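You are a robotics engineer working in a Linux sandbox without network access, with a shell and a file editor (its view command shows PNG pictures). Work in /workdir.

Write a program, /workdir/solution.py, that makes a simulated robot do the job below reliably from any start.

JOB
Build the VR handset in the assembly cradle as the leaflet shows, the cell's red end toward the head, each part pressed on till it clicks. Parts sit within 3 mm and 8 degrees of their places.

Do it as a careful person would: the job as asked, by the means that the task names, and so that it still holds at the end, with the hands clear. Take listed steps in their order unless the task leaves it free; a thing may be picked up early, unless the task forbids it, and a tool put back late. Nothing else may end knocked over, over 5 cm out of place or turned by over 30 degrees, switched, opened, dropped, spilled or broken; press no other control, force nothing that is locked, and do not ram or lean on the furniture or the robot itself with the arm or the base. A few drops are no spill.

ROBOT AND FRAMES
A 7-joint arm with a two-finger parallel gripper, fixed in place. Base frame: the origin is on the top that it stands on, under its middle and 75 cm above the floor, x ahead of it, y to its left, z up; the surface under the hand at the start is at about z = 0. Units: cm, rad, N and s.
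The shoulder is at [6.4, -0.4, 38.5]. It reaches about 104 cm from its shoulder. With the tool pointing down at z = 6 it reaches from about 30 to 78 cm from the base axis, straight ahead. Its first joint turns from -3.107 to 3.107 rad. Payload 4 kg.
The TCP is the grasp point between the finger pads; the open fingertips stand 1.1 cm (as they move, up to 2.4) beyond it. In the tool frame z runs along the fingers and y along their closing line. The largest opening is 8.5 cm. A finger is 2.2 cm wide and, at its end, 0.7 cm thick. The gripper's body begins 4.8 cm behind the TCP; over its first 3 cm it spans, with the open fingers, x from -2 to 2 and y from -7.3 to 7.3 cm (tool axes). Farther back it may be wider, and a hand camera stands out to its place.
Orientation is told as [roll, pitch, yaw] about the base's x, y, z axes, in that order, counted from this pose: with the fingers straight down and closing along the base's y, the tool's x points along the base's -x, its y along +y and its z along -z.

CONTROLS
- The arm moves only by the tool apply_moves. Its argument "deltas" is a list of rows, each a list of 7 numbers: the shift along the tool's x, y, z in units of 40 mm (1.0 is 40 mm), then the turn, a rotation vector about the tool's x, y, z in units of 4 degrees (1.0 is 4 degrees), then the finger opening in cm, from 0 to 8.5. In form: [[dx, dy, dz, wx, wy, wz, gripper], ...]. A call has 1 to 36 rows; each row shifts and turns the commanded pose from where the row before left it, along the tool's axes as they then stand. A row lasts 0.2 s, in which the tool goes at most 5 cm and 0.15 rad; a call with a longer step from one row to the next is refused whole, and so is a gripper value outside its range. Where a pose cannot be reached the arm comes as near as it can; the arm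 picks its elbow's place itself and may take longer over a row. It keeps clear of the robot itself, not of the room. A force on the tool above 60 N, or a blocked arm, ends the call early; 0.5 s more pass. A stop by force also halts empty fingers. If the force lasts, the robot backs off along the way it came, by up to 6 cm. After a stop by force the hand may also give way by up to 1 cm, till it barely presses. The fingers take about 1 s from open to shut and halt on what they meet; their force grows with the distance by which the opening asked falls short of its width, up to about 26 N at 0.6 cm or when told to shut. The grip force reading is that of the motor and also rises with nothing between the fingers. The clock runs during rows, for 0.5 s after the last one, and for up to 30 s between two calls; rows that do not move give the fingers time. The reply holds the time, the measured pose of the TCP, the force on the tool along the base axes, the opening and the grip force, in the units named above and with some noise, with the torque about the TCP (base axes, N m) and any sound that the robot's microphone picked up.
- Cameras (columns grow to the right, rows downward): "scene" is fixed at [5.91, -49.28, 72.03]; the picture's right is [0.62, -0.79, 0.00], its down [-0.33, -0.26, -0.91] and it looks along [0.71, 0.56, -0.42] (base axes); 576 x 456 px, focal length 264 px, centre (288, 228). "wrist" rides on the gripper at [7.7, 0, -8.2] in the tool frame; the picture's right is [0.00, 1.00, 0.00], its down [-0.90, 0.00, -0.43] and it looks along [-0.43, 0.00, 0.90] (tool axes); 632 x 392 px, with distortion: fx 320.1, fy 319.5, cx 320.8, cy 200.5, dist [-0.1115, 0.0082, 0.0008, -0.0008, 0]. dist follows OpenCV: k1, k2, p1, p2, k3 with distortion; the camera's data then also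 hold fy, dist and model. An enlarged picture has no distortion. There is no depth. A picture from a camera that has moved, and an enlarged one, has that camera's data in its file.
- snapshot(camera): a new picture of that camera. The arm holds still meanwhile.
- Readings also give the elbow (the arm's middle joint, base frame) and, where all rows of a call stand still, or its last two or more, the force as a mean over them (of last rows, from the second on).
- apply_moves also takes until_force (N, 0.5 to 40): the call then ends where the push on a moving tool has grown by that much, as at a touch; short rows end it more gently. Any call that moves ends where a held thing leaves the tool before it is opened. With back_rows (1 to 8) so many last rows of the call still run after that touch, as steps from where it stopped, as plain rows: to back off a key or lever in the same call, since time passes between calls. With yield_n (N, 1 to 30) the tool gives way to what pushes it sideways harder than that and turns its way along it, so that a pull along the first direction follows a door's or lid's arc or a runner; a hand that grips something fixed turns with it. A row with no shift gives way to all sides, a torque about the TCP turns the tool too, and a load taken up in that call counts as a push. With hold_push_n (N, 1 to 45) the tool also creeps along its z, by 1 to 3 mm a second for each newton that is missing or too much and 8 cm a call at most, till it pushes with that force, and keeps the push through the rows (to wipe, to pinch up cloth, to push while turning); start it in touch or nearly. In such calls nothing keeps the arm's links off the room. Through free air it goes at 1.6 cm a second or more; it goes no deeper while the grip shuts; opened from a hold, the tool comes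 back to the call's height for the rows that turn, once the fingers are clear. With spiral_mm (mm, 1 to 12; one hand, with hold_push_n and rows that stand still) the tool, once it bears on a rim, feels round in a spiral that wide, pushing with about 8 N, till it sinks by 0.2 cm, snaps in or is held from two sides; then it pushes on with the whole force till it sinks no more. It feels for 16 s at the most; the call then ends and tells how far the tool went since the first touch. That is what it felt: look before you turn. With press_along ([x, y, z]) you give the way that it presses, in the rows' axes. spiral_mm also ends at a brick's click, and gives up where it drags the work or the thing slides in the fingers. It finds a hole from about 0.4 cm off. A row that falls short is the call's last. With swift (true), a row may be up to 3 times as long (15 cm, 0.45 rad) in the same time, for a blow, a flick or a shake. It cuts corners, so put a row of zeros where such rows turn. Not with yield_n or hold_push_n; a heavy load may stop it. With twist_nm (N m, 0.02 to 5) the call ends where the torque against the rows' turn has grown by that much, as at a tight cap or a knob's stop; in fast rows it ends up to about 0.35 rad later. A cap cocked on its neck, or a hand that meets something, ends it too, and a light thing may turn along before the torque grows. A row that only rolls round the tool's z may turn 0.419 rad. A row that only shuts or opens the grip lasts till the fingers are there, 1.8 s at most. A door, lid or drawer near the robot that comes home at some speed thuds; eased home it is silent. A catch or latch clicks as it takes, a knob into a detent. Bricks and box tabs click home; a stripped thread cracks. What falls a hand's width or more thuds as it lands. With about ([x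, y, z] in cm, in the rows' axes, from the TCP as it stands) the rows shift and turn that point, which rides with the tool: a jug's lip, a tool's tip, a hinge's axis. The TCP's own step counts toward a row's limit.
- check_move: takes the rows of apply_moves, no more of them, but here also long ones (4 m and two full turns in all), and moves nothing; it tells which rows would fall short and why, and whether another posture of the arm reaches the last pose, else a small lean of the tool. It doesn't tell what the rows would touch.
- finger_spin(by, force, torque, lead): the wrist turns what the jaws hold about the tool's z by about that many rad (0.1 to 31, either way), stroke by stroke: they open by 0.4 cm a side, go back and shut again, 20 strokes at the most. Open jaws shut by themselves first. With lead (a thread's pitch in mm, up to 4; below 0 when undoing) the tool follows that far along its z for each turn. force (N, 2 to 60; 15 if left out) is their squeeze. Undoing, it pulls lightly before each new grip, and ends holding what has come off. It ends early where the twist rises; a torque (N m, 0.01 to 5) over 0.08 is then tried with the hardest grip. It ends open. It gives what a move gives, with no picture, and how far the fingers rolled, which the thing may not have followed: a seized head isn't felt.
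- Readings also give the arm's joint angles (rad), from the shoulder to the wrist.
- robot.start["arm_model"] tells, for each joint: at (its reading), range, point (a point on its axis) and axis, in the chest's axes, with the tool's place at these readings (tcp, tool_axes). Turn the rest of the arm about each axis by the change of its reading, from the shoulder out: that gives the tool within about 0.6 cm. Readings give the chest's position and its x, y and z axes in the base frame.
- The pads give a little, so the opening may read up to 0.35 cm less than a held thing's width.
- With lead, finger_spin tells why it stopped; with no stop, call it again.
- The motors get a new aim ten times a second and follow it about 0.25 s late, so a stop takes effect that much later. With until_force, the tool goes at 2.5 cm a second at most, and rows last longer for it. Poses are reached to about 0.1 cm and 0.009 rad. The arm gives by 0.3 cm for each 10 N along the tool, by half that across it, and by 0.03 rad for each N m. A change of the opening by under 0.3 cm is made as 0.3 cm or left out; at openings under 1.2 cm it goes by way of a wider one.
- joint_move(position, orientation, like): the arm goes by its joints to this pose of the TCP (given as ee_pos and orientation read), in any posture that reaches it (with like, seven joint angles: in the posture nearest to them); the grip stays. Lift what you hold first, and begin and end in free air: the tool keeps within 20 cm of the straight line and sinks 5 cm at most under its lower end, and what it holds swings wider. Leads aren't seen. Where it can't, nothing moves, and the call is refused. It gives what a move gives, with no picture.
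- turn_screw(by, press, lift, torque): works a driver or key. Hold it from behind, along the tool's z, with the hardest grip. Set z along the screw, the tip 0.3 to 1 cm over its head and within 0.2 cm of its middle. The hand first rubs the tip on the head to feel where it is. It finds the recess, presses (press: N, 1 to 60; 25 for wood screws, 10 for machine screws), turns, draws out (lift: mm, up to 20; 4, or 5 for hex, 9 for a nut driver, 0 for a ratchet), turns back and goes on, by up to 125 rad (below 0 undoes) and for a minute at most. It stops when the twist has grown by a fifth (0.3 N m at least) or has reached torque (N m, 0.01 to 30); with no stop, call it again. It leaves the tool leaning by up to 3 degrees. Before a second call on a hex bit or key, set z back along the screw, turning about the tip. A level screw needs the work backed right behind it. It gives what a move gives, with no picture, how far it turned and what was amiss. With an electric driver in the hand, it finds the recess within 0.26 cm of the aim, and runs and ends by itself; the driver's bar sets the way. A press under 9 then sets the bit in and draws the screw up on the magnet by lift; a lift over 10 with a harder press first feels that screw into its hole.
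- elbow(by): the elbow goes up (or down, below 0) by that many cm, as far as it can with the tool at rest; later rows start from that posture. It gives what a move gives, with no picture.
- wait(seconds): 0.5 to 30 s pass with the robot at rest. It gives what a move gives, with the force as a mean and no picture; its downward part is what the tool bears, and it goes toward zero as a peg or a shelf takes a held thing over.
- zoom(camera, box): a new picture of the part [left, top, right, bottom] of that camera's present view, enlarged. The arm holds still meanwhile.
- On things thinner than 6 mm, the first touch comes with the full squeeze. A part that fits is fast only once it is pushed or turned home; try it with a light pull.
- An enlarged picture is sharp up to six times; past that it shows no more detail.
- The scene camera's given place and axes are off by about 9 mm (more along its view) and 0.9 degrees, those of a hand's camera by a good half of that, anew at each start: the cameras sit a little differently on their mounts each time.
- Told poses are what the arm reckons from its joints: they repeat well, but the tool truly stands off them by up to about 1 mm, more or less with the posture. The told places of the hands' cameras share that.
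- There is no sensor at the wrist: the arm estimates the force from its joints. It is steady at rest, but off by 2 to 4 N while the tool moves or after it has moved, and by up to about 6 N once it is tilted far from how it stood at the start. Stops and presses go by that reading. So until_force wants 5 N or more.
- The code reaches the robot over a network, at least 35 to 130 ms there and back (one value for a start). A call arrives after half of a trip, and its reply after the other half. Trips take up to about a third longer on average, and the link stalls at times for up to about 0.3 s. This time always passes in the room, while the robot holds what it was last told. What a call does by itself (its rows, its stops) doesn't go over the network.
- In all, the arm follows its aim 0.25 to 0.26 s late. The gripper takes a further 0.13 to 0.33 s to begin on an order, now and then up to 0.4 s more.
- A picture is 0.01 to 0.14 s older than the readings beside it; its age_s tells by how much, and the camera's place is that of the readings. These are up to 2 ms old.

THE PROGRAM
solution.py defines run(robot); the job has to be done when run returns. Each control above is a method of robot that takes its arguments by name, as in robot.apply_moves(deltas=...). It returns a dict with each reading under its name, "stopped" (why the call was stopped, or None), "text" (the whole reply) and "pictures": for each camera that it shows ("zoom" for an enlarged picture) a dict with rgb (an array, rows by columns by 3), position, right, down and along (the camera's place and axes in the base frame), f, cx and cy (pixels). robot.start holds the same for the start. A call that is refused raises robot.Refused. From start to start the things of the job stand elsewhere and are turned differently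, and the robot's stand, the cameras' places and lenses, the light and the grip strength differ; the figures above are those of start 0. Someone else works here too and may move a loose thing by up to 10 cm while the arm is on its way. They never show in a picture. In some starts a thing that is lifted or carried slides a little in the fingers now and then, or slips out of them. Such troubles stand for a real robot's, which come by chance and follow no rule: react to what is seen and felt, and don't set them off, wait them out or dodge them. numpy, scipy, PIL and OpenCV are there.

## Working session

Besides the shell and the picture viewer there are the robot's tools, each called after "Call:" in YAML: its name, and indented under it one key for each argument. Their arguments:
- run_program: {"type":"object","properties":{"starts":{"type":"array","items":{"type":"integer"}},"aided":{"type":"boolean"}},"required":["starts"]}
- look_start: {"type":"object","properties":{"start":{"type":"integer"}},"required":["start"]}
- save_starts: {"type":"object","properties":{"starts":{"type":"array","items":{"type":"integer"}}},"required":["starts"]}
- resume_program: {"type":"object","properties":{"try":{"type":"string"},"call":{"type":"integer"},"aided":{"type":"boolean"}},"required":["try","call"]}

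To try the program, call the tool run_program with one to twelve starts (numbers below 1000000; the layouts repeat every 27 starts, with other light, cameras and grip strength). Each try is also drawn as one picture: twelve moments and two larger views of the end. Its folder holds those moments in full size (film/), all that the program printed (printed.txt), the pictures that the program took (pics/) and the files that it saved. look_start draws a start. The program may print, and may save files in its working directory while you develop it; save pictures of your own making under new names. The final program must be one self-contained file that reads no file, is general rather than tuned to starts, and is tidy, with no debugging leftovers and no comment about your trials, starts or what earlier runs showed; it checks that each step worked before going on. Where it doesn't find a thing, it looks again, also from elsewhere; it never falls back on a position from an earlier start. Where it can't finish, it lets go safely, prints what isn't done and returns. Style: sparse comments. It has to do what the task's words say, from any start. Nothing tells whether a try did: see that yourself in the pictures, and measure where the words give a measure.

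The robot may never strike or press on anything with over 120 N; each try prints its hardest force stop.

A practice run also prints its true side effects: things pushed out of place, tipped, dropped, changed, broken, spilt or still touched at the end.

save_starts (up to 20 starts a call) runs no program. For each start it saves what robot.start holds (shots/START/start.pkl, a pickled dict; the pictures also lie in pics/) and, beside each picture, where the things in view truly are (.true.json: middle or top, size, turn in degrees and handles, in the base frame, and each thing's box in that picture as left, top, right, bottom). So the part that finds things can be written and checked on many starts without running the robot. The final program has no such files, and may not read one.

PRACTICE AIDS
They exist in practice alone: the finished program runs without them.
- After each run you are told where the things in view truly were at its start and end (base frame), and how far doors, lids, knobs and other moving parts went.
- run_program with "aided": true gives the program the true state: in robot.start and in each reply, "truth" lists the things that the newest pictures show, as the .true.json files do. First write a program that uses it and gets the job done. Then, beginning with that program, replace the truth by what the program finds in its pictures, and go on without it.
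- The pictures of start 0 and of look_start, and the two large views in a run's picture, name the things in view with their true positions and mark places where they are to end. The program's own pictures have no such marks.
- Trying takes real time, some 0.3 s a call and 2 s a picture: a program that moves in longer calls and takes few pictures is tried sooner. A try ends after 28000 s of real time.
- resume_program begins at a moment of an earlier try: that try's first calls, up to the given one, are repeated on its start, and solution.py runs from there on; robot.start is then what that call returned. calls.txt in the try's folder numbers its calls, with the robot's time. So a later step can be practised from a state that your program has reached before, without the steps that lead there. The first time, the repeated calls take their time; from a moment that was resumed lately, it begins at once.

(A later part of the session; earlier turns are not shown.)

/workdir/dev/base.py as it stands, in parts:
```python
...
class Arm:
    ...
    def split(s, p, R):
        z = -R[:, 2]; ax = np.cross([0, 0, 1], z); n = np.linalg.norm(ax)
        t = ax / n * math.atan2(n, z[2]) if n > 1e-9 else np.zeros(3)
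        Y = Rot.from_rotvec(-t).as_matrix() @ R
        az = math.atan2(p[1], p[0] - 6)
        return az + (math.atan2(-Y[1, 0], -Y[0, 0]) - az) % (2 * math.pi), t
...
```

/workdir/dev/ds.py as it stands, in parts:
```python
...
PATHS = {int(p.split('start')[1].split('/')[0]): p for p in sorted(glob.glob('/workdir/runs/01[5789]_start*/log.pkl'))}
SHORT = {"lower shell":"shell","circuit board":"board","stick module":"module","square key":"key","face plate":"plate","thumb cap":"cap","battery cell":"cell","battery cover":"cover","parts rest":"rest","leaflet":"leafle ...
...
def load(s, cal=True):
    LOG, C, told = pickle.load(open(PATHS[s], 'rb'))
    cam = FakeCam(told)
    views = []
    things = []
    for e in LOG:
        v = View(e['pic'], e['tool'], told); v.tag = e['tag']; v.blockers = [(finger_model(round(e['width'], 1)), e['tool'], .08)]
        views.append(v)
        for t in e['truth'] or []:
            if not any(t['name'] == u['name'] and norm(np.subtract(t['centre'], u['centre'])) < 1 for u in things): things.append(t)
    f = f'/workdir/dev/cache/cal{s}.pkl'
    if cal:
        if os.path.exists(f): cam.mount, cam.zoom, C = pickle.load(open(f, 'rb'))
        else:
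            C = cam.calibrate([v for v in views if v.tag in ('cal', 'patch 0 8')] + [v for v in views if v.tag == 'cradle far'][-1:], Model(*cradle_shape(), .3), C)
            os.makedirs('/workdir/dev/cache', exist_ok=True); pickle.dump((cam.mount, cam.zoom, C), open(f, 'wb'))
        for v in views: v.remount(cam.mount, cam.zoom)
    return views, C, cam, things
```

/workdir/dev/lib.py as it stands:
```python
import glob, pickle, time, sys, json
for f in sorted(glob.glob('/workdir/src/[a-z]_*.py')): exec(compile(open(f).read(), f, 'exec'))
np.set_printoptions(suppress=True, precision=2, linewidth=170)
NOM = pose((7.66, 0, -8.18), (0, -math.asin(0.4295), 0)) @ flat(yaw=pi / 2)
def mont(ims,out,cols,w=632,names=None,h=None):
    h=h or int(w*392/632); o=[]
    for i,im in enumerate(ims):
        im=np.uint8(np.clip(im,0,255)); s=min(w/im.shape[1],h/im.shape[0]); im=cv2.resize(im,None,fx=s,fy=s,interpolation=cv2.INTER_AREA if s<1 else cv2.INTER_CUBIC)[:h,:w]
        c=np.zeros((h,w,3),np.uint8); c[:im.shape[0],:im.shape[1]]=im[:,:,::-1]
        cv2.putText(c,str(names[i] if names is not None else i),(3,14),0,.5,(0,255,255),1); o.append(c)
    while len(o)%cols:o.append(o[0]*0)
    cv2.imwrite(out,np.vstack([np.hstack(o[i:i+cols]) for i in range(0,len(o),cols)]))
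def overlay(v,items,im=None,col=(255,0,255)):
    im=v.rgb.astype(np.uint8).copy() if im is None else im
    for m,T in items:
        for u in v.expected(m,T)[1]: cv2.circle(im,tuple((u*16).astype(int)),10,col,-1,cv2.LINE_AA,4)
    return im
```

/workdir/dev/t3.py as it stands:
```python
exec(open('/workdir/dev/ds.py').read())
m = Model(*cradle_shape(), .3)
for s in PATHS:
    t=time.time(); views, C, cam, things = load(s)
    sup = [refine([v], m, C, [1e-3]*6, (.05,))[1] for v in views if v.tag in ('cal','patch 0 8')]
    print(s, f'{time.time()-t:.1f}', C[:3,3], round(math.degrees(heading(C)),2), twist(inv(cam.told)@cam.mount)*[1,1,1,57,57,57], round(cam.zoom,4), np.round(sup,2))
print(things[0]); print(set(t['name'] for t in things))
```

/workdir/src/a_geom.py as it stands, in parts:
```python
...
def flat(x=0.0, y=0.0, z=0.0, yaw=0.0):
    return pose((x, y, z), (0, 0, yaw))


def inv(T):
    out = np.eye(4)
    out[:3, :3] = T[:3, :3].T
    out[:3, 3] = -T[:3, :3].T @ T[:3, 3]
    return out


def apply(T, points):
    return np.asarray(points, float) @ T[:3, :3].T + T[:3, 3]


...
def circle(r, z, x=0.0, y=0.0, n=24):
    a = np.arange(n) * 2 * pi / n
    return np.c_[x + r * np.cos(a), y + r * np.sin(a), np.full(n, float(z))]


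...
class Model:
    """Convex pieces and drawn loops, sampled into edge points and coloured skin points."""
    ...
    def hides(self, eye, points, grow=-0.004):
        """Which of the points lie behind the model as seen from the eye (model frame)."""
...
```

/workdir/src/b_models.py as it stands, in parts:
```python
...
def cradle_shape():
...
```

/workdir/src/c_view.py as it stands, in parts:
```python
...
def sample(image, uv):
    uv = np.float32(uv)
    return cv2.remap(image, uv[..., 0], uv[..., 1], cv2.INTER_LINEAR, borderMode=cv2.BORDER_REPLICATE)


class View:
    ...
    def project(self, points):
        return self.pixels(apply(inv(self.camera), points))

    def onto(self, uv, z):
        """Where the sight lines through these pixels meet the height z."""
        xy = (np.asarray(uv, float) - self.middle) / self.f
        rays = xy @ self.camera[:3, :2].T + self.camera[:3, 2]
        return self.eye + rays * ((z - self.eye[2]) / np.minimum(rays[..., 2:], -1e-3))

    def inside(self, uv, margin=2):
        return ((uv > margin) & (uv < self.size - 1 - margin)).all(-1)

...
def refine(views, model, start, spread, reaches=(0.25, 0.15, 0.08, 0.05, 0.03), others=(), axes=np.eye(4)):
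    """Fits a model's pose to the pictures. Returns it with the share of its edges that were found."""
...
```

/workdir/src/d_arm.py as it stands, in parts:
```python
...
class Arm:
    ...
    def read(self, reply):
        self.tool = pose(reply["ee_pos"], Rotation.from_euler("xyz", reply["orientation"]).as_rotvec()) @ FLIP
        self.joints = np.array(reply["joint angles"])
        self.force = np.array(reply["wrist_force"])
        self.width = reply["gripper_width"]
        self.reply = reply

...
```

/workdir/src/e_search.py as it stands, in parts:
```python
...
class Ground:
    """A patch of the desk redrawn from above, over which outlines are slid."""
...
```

View /workdir/view/a.png

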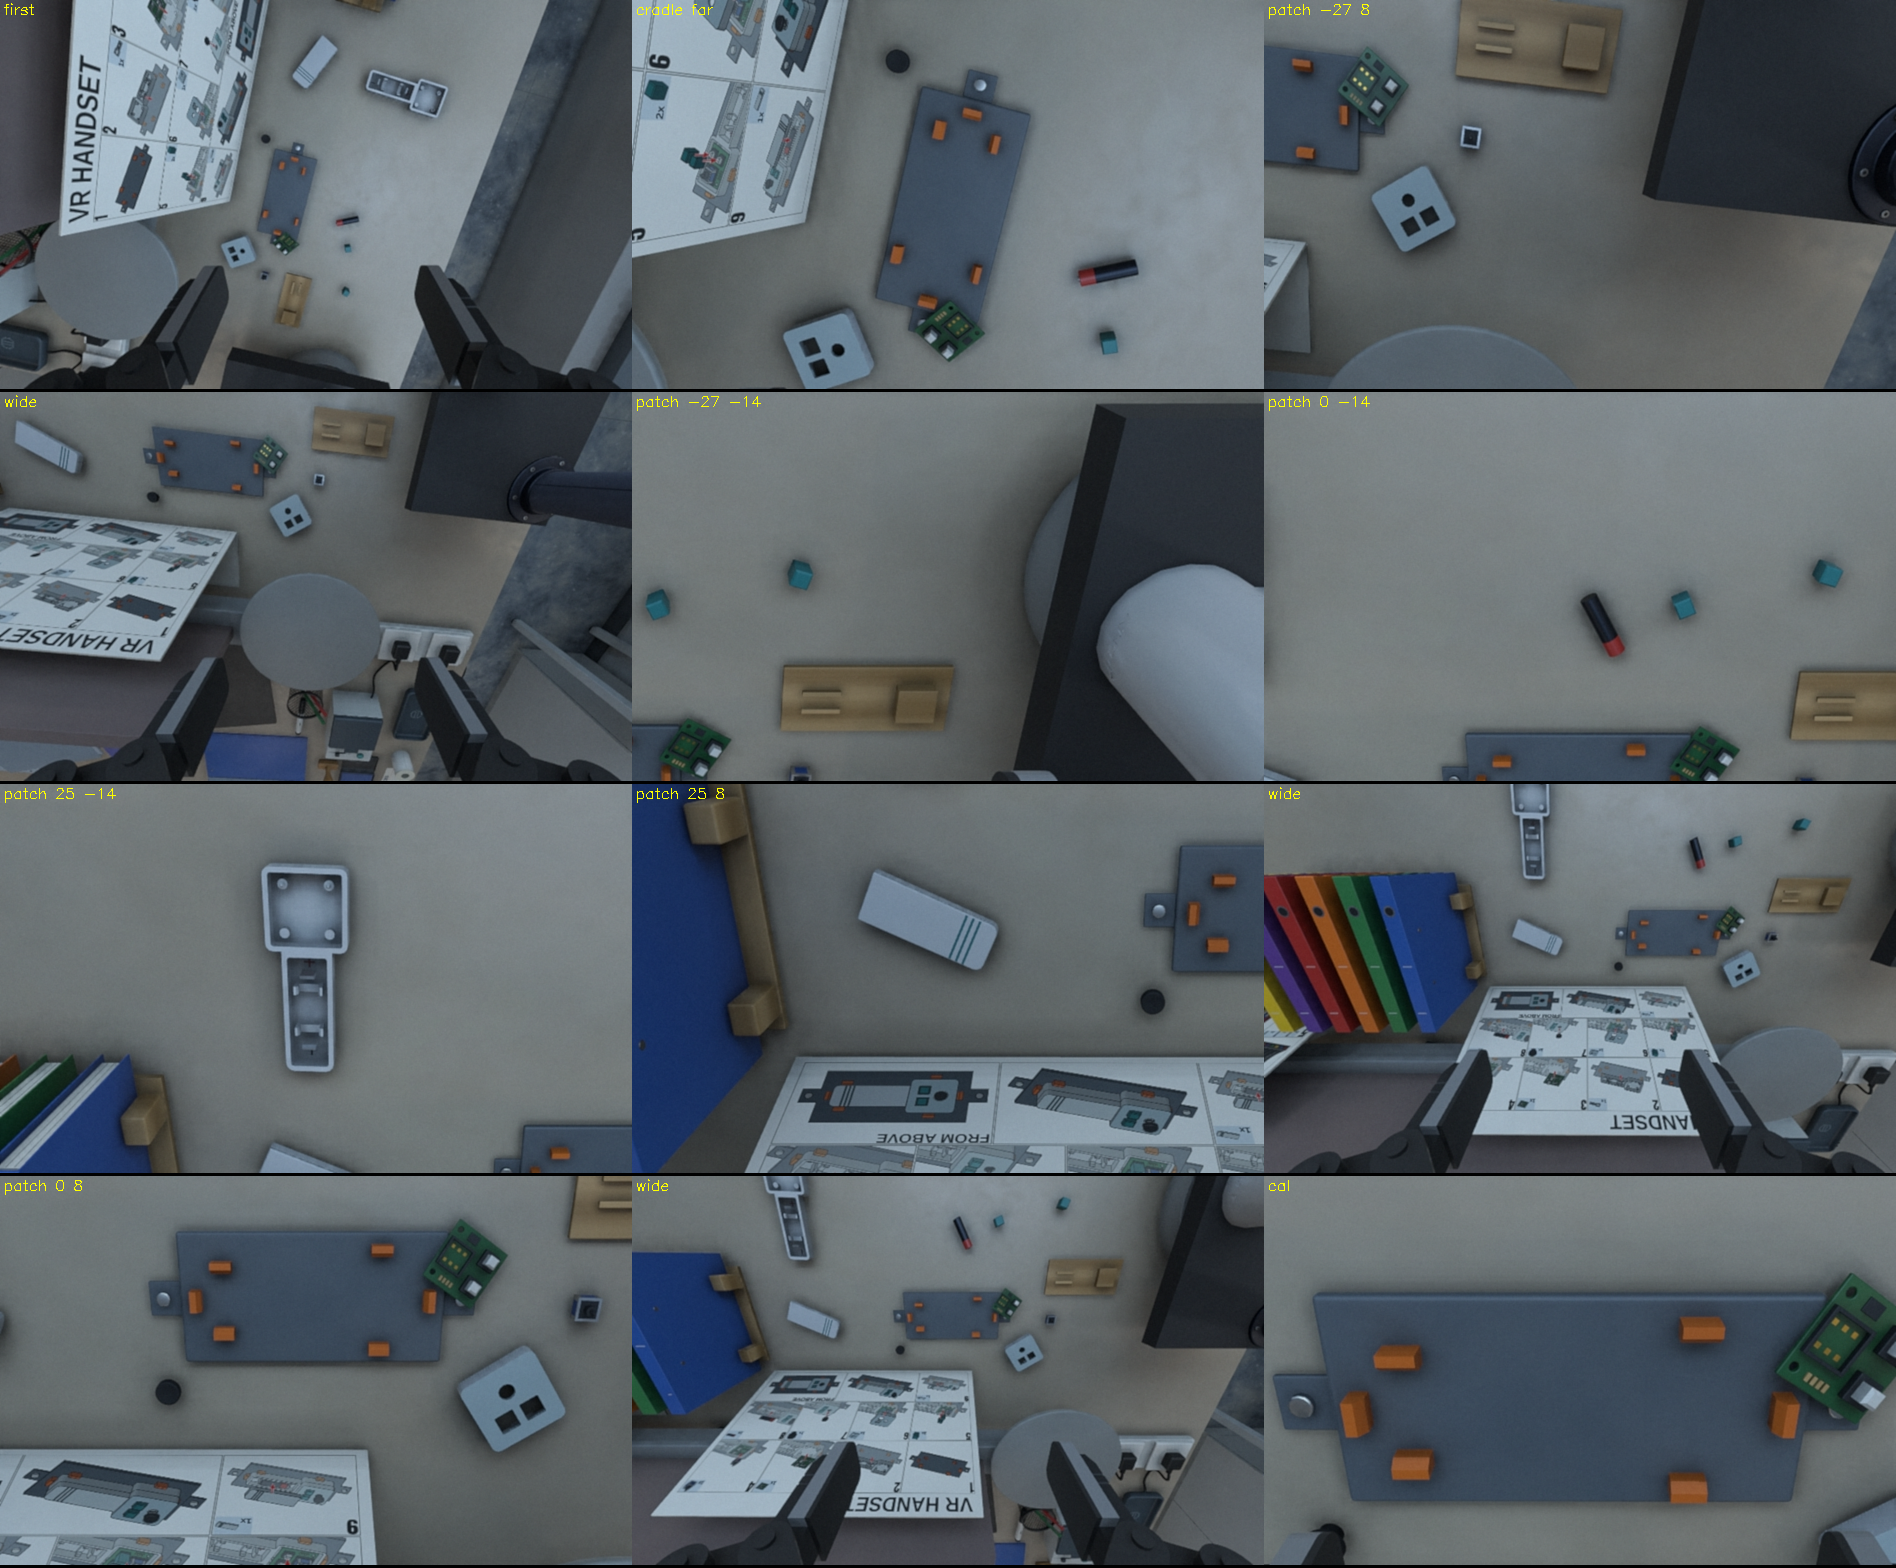

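```bash
cd /workdir && sed -i "s/if v.tag in ('cal', 'patch 0 8')\] +/if v.tag in ('cal', 'patch 0 8', 'wide')] +/" dev/ds.py && rm -rf dev/cache; python3 dev/t3.py | head -27 | cut -c1-110
cat > dev/t5.py <<'EOF'
exec(open('/workdir/dev/ds.py').read())
M = {n: Model(*globals()[n + "_shape"](), {"key":.12,"cap":.12,"module":.12,"leaflet":1,"binders":.7,"stand":1,"rest":.3}.get(n,.2)) for n in "cradle shell board module key plate cap cell cover rest leaflet binders stand".split()}
S = {}
for s in PATHS:
    views, C, cam, things = load(s)
    items = [("cradle", C)]
    for t in things:
        n = SHORT.get(t['name'])
        if n in (None,'leaflet','binders') or t['tilt'] > 3 or t['foot_top_z'][0] > .1: continue
        items.append((n, flat(*t['centre'][:2], 0, math.radians(t['yaw']))))
    for v in views:
        if not (v.tag.startswith('patch') or v.tag=='cal'): continue
        x, y = map(float, v.tag.split()[1:]) if v.tag!='cal' else (0,0)
        g = Ground(v, C @ flat(x, y), (19, 14))
        for n, T in items:
            m = M[n]
            if not v.inside(v.project(apply(T, m.corners))).all(): continue
            T, sup = refine([v], m, T, [.2,.2,.01,.001,.001,.02], (.2,.12,.08))
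            if sup < .4: continue
            ring = apply(flat(*T[:2,3]), circle(m.radius + 1.5, 0, n=60)); uv = v.project(ring); uv = uv[v.inside(uv)]
            local = np.median(sample(v.rgb, uv[None])[0], 0)
            for c, sk in m.skin.items():
                sk = sk[~m.hides(apply(inv(T), v.eye), sk)]
                if len(sk) < 4: continue
                rgb = sample(v.smooth, v.project(apply(T, sk))[None])[0]
                S.setdefault((n, c), []).append((s, v.tag, rgb, g.desk, local, sup))
pickle.dump(S, open('dev/cache/col.pkl', 'wb'))
for k, L in S.items():
    for w,nm in ((3,'patch'),(4,'local')):
        X = np.vstack([np.log((e[2] + 6) / (e[w] + 6)) for e in L]); r, g, b = X.T
        print(f'{k[0]:7}{k[1]:7}{nm} {len(L):3}', 'g', np.percentile(g, [3, 25, 75, 97]), 'r-g', np.percentile(r - g, [3, 25, 75, 97]), 'b-g', np.percentile(b - g, [3, 25, 75, 97]))
EOF
python3 dev/t5.py
```

```text
27 1.3 [40.16 18.48  0.  ] -0.06 [-0.4  -0.2   0.87  0.03 -0.23  0.05] 0.9995 [0.57 0.67 0.57 0.67]
37 1.2 [ 44.85 -28.5    0.  ] 179.99 [-0.44 -0.72  0.3  -0.17  0.38  0.78] 0.9989 [0.53 0.58 0.59 0.68]
28 1.2 [50.22 13.49 -0.  ] -0.18 [ 0.34 -0.42  0.78 -0.37  0.53  0.86] 1.0067 [0.58 0.71 0.58 0.52]
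29 1.2 [40.17 23.53  0.  ] -0.05 [0.09 0.24 0.93 0.14 0.1  0.14] 0.9985 [0.53 0.65 0.62 0.57]
30 1.2 [45.18 28.41 -0.  ] 0.02 [-0.09  0.36  0.65 -0.01  0.49 -0.35] 1.004 [0.56 0.69 0.61 0.7 ]
31 1.2 [35.12 23.5   0.  ] 0.05 [-0.29  0.4  -0.24  0.4   0.61 -0.42] 1.0008 [0.55 0.68 0.61 0.73]
32 1.3 [50.18 18.48 -0.  ] 0.22 [-0.09  0.01  0.29  0.09  0.08 -0.5 ] 1.0042 [0.49 0.69 0.55 0.62]
33 1.3 [37.96  2.39 -0.  ] -44.98 [ 0.2  -0.35  0.3  -0.1   0.12  0.07] 1.0006 [0.5  0.64 0.61 0.59]
34 1.2 [45.2  28.51 -0.  ] -0.01 [-0.31 -0.39  0.03  0.2  -0.24 -0.32] 1.0061 [0.53 0.65 0.57 0.7 ]
35 1.2 [40.21 28.5   0.  ] -0.05 [ 0.02 -0.25 -0.9   0.2   0.45 -0.21] 1.0002 [0.61 0.68 0.65 0.7 ]
36 1.2 [45.17 23.51 -0.  ] -0.06 [-0.3   0.37  0.63  0.16 -0.48 -0.52] 0.9991 [0.56 0.73 0.68 0.7 ]
38 1.2 [ 41.48 -15.3    0.  ] -45.13 [-0.35  0.2   0.28  0.16  0.02 -0.52] 0.9988 [0.57 0.66 0.65 0.69]
39 1.2 [45.17 28.46 -0.  ] -0.06 [ 0.43  0.39  0.02 -0.21  0.02 -0.36] 1.004 [0.58 0.67 0.62 0.73]
40 1.2 [40.21 28.66  0.  ] 0.1 [-0.34 -0.45  0.78 -0.47 -0.21 -0.16] 1.0002 [0.64 0.31 0.6  0.68]
41 1.2 [ 45.03 -18.86   0.  ] -44.98 [-0.01  0.09 -0.06 -0.09  0.38 -0.38] 1.0003 [0.65 0.72 0.68 0.74]
42 1.2 [45.15 18.5  -0.  ] -0.09 [ 0.11 -0.58  0.32 -0.04 -0.46  0.23] 1.0019 [0.48 0.67 0.55 0.65]
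43 1.2 [45.22 28.5   0.  ] 0.01 [ 0.55 -0.09  0.36  0.37 -0.27  0.28] 1.0036 [0.6  0.69 0.67 0.69]
44 1.0 [45.23 23.41  0.  ] -0.07 [-0.29  0.34 -0.92  0.02  0.18  0.13] 1.0004 [0.62 0.71 0.65 0.73]
45 1.1 [44.95 -4.67 -0.  ] -45.06 [ 0.26 -0.12  0.65  0.16  0.32 -0.89] 1.0001 [0.59 0.58 0.59 0.59]
46 1.1 [35.15 23.52  0.  ] -0.05 [-0.14  0.09  0.19  0.16  0.15 -0.59] 0.9999 [0.67 0.71 0.72 0.7 ]
47 1.1 [45.14 28.5   0.  ] 0.09 [-0.12 -0.07 -0.05  0.59 -0.04  0.33] 1.002 [0.69 0.69 0.67 0.73]
48 1.2 [50.16 23.49 -0.  ] -0.0 [-0.23 -0.23 -0.83 -0.17  0.28 -0.06] 1.0037 [0.56 0.7  0.63 0.72]
49 1.2 [45.18 18.45  0.  ] -0.06 [-0.02 -0.34  0.87  0.14 -0.16 -0.18] 1.0039 [0.5  0.56 0.58 0.64]
50 1.2 [50.07 23.44 -0.  ] -0.24 [ 0.36 -0.38 -0.15 -0.14 -0.72  0.38] 1.0056 [0.53 0.66 0.57 0.62]
51 1.2 [50.15 28.49 -0.  ] 0.01 [-0.14 -0.05 -0.08 -0.16 -0.75 -0.38] 1.0063 [0.68 0.7  0.7  0.72]
52 1.3 [40.24 28.46  0.  ] -0.15 [-0.07 -0.5   0.59 -0.68  0.2   1.05] 1.0007 [0.46 0.68 0.56 0.69]
53 1.3 [50.18 18.48  0.  ] 0.17 [ 0.3  -0.45  0.1   0.46  0.57 -0.61] 1.0066 [0.7  0.68 0.66 0.72]
board  green  patch  21 g [-0.93 -0.67 -0.39 -0.12] r-g [-0.7  -0.51 -0.23 -0.1 ] b-g [-0.31 -0.2  -0.05  0.05]
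board  green  local  21 g [-0.93 -0.67 -0.43 -0.24] r-g [-0.69 -0.52 -0.22 -0.1 ] b-g [-0.3  -0.2  -0.06  0.01]
board  black  patch  21 g [-1.3  -1.   -0.7  -0.27] r-g [-0.56 -0.41 -0.24 -0.1 ] b-g [-0.16 -0.06  0.05  0.13]
board  black  local  21 g [-1.33 -1.   -0.75 -0.4 ] r-g [-0.56 -0.41 -0.24 -0.1 ] b-g [-0.16 -0.07  0.04  0.12]
board  pale   patch  21 g [-0.7  -0.32  0.16  0.46] r-g [-0.15 -0.1  -0.06 -0.03] b-g [0.03 0.06 0.09 0.15]
board  pale   local  21 g [-0.81 -0.35  0.15  0.39] r-g [-0.14 -0.09 -0.06 -0.04] b-g [0.04 0.06 0.09 0.11]
module metal  patch  68 g [-0.92 -0.55 -0.14  0.35] r-g [-0.28 -0.11 -0.05 -0.01] b-g [-0.02  0.07  0.18  0.45]
module metal  local  68 g [-0.96 -0.56 -0.18  0.23] r-g [-0.28 -0.1  -0.04 -0.01] b-g [0.   0.07 0.18 0.47]
module black  patch  68 g [-1.48 -1.18 -0.77 -0.06] r-g [-0.18 -0.14 -0.1  -0.05] b-g [0.03 0.13 0.17 0.2 ]
module black  local  68 g [-1.51 -1.2  -0.82 -0.14] r-g [-0.17 -0.13 -0.1  -0.03] b-g [0.04 0.13 0.17 0.2 ]
key    teal   patch 115 g [-0.88 -0.58 -0.27 -0.04] r-g [-0.87 -0.61 -0.27 -0.14] b-g [-0.01  0.06  0.11  0.15]
key    teal   local 115 g [-0.92 -0.6  -0.31 -0.14] r-g [-0.86 -0.6  -0.27 -0.14] b-g [0.02 0.06 0.11 0.15]
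plate  pale   patch  47 g [-0.43 -0.08  0.21  0.39] r-g [-0.19 -0.15 -0.09 -0.03] b-g [0.05 0.1  0.13 0.15]
plate  pale   local  47 g [-0.46 -0.08  0.2   0.25] r-g [-0.16 -0.14 -0.08 -0.04] b-g [0.05 0.09 0.12 0.14]
plate  hole   patch  47 g [-1.44 -1.04 -0.47 -0.03] r-g [-0.21 -0.15 -0.06 -0.02] b-g [0.01 0.06 0.13 0.16]
plate  hole   local  47 g [-1.47 -1.04 -0.52 -0.07] r-g [-0.19 -0.14 -0.06 -0.02] b-g [0.01 0.06 0.12 0.15]
rest   wood   patch  31 g [-0.76 -0.28 -0.05  0.11] r-g [-0.01  0.1   0.13  0.17] b-g [-0.29 -0.23 -0.15 -0.02]
rest   wood   local  31 g [-0.84 -0.35 -0.13  0.03] r-g [0.   0.12 0.15 0.18] b-g [-0.3  -0.24 -0.17 -0.04]
cap    black  patch  59 g [-1.47 -1.16 -0.78 -0.45] r-g [-0.15 -0.11 -0.04 -0.01] b-g [0.   0.05 0.14 0.17]
cap    black  local  59 g [-1.51 -1.18 -0.81 -0.51] r-g [-0.13 -0.1  -0.04 -0.01] b-g [0.02 0.05 0.14 0.17]
cell   red    patch  35 g [-1.29 -1.03 -0.65 -0.31] r-g [0.17 0.45 0.84 1.  ] b-g [-0.04  0.01  0.07  0.12]
cell   red    local  35 g [-1.42 -1.06 -0.7  -0.43] r-g [0.17 0.45 0.84 1.01] b-g [-0.05  0.01  0.06  0.11]
cell   black  patch  35 g [-1.67 -1.3  -0.76 -0.33] r-g [-0.2  -0.14 -0.03  0.33] b-g [0.01 0.06 0.23 0.28]
cell   black  local  35 g [-1.73 -1.34 -0.81 -0.45] r-g [-0.19 -0.14 -0.03  0.32] b-g [0.01 0.05 0.22 0.27]
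shell  shade  patch  25 g [-0.71 -0.43 -0.    0.2 ] r-g [-0.13 -0.11 -0.08 -0.05] b-g [0.07 0.1  0.13 0.15]
shell  shade  local  25 g [-0.74 -0.46 -0.04  0.16] r-g [-0.13 -0.11 -0.08 -0.05] b-g [0.07 0.11 0.14 0.16]
shell  pale   patch  25 g [-0.64 -0.27  0.12  0.29] r-g [-0.13 -0.1  -0.07 -0.05] b-g [0.07 0.09 0.12 0.15]
shell  pale   local  25 g [-0.69 -0.3   0.09  0.26] r-g [-0.14 -0.1  -0.07 -0.05] b-g [0.07 0.1  0.13 0.16]
cradle slate  patch  86 g [-0.62 -0.38 -0.19 -0.02] r-g [-0.21 -0.15 -0.12 -0.02] b-g [-0.02  0.07  0.17  0.18]
cradle slate  local  86 g [-0.73 -0.47 -0.35 -0.17] r-g [-0.16 -0.14 -0.11 -0.03] b-g [0.05 0.15 0.17 0.19]
cradle orange patch  86 g [-1.1  -0.64 -0.28  0.04] r-g [-0.11  0.32  0.52  0.61] b-g [-0.78 -0.56 -0.15  0.14]
cradle orange local  86 g [-1.24 -0.74 -0.4  -0.21] r-g [-0.1   0.33  0.54  0.6 ] b-g [-0.7  -0.52 -0.14  0.15]
cell   metal  patch  14 g [-1.03 -0.59 -0.16 -0.  ] r-g [-0.02  0.03  0.35  0.62] b-g [-0.01  0.03  0.08  0.11]
cell   metal  local  14 g [-1.2  -0.7  -0.17  0.02] r-g [-0.02  0.03  0.35  0.65] b-g [-0.04  0.04  0.07  0.1 ]
cover  pale   patch  31 g [-0.27  0.03  0.31  0.36] r-g [-0.11 -0.08 -0.06 -0.04] b-g [0.06 0.09 0.11 0.13]
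cover  pale   local  31 g [-0.31 -0.    0.27  0.34] r-g [-0.11 -0.09 -0.07 -0.04] b-g [0.06 0.09 0.11 0.12]
cover  stripe patch  31 g [-0.17 -0.06  0.11  0.31] r-g [-0.46 -0.31 -0.2  -0.1 ] b-g [0.08 0.11 0.13 0.15]
cover  stripe local  31 g [-0.2  -0.09  0.07  0.29] r-g [-0.46 -0.32 -0.2  -0.11] b-g [0.09 0.11 0.13 0.15]
```

```bash
cd /workdir && cat > dev/t4.py <<'EOF'
exec(open('/workdir/dev/ds.py').read())
views, C, cam, things = load(42)
v=[v for v in views if v.tag=='patch -27 -14'][0]
print(v.onto([(494,28)],10.5), v.onto([(465,14)],6.5), v.onto([(393,200)],0), v.onto([(420,380)],10.5))
v=[v for v in views if v.tag=='patch -27 8'][0]
print(v.onto([(1658-1264,198)],10.5), v.onto([(1643-1264,192)],6.5))
ims=[];nm=[]
for s in (40,):
    views, C, cam, things = load(s); m=Model(*cradle_shape(),.3)
    for v in views:
        if v.tag=='cal': ims.append(overlay(v,[(m,C)])); nm.append(s)
for s,tags in ((33,('first','wide')),(37,('first','wide')),(41,('first',))):
    views, C, cam, things = load(s)
    for v in views:
        if v.tag in tags: ims.append(v.rgb); nm.append(f'{s} {v.tag}')
mont(ims, 'view/a.png', 3, 560, nm)
EOF
rm -f view/a.png; python3 dev/t4.py
```

```text
[[ 12.3  -12.92  10.5 ]] [[ 11.88 -12.72   6.5 ]] [[10.7   2.38  0.  ]] [[11.56 10.2  10.5 ]]
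[[11.99 21.49 10.5 ]] [[11.9  21.55  6.5 ]]
```

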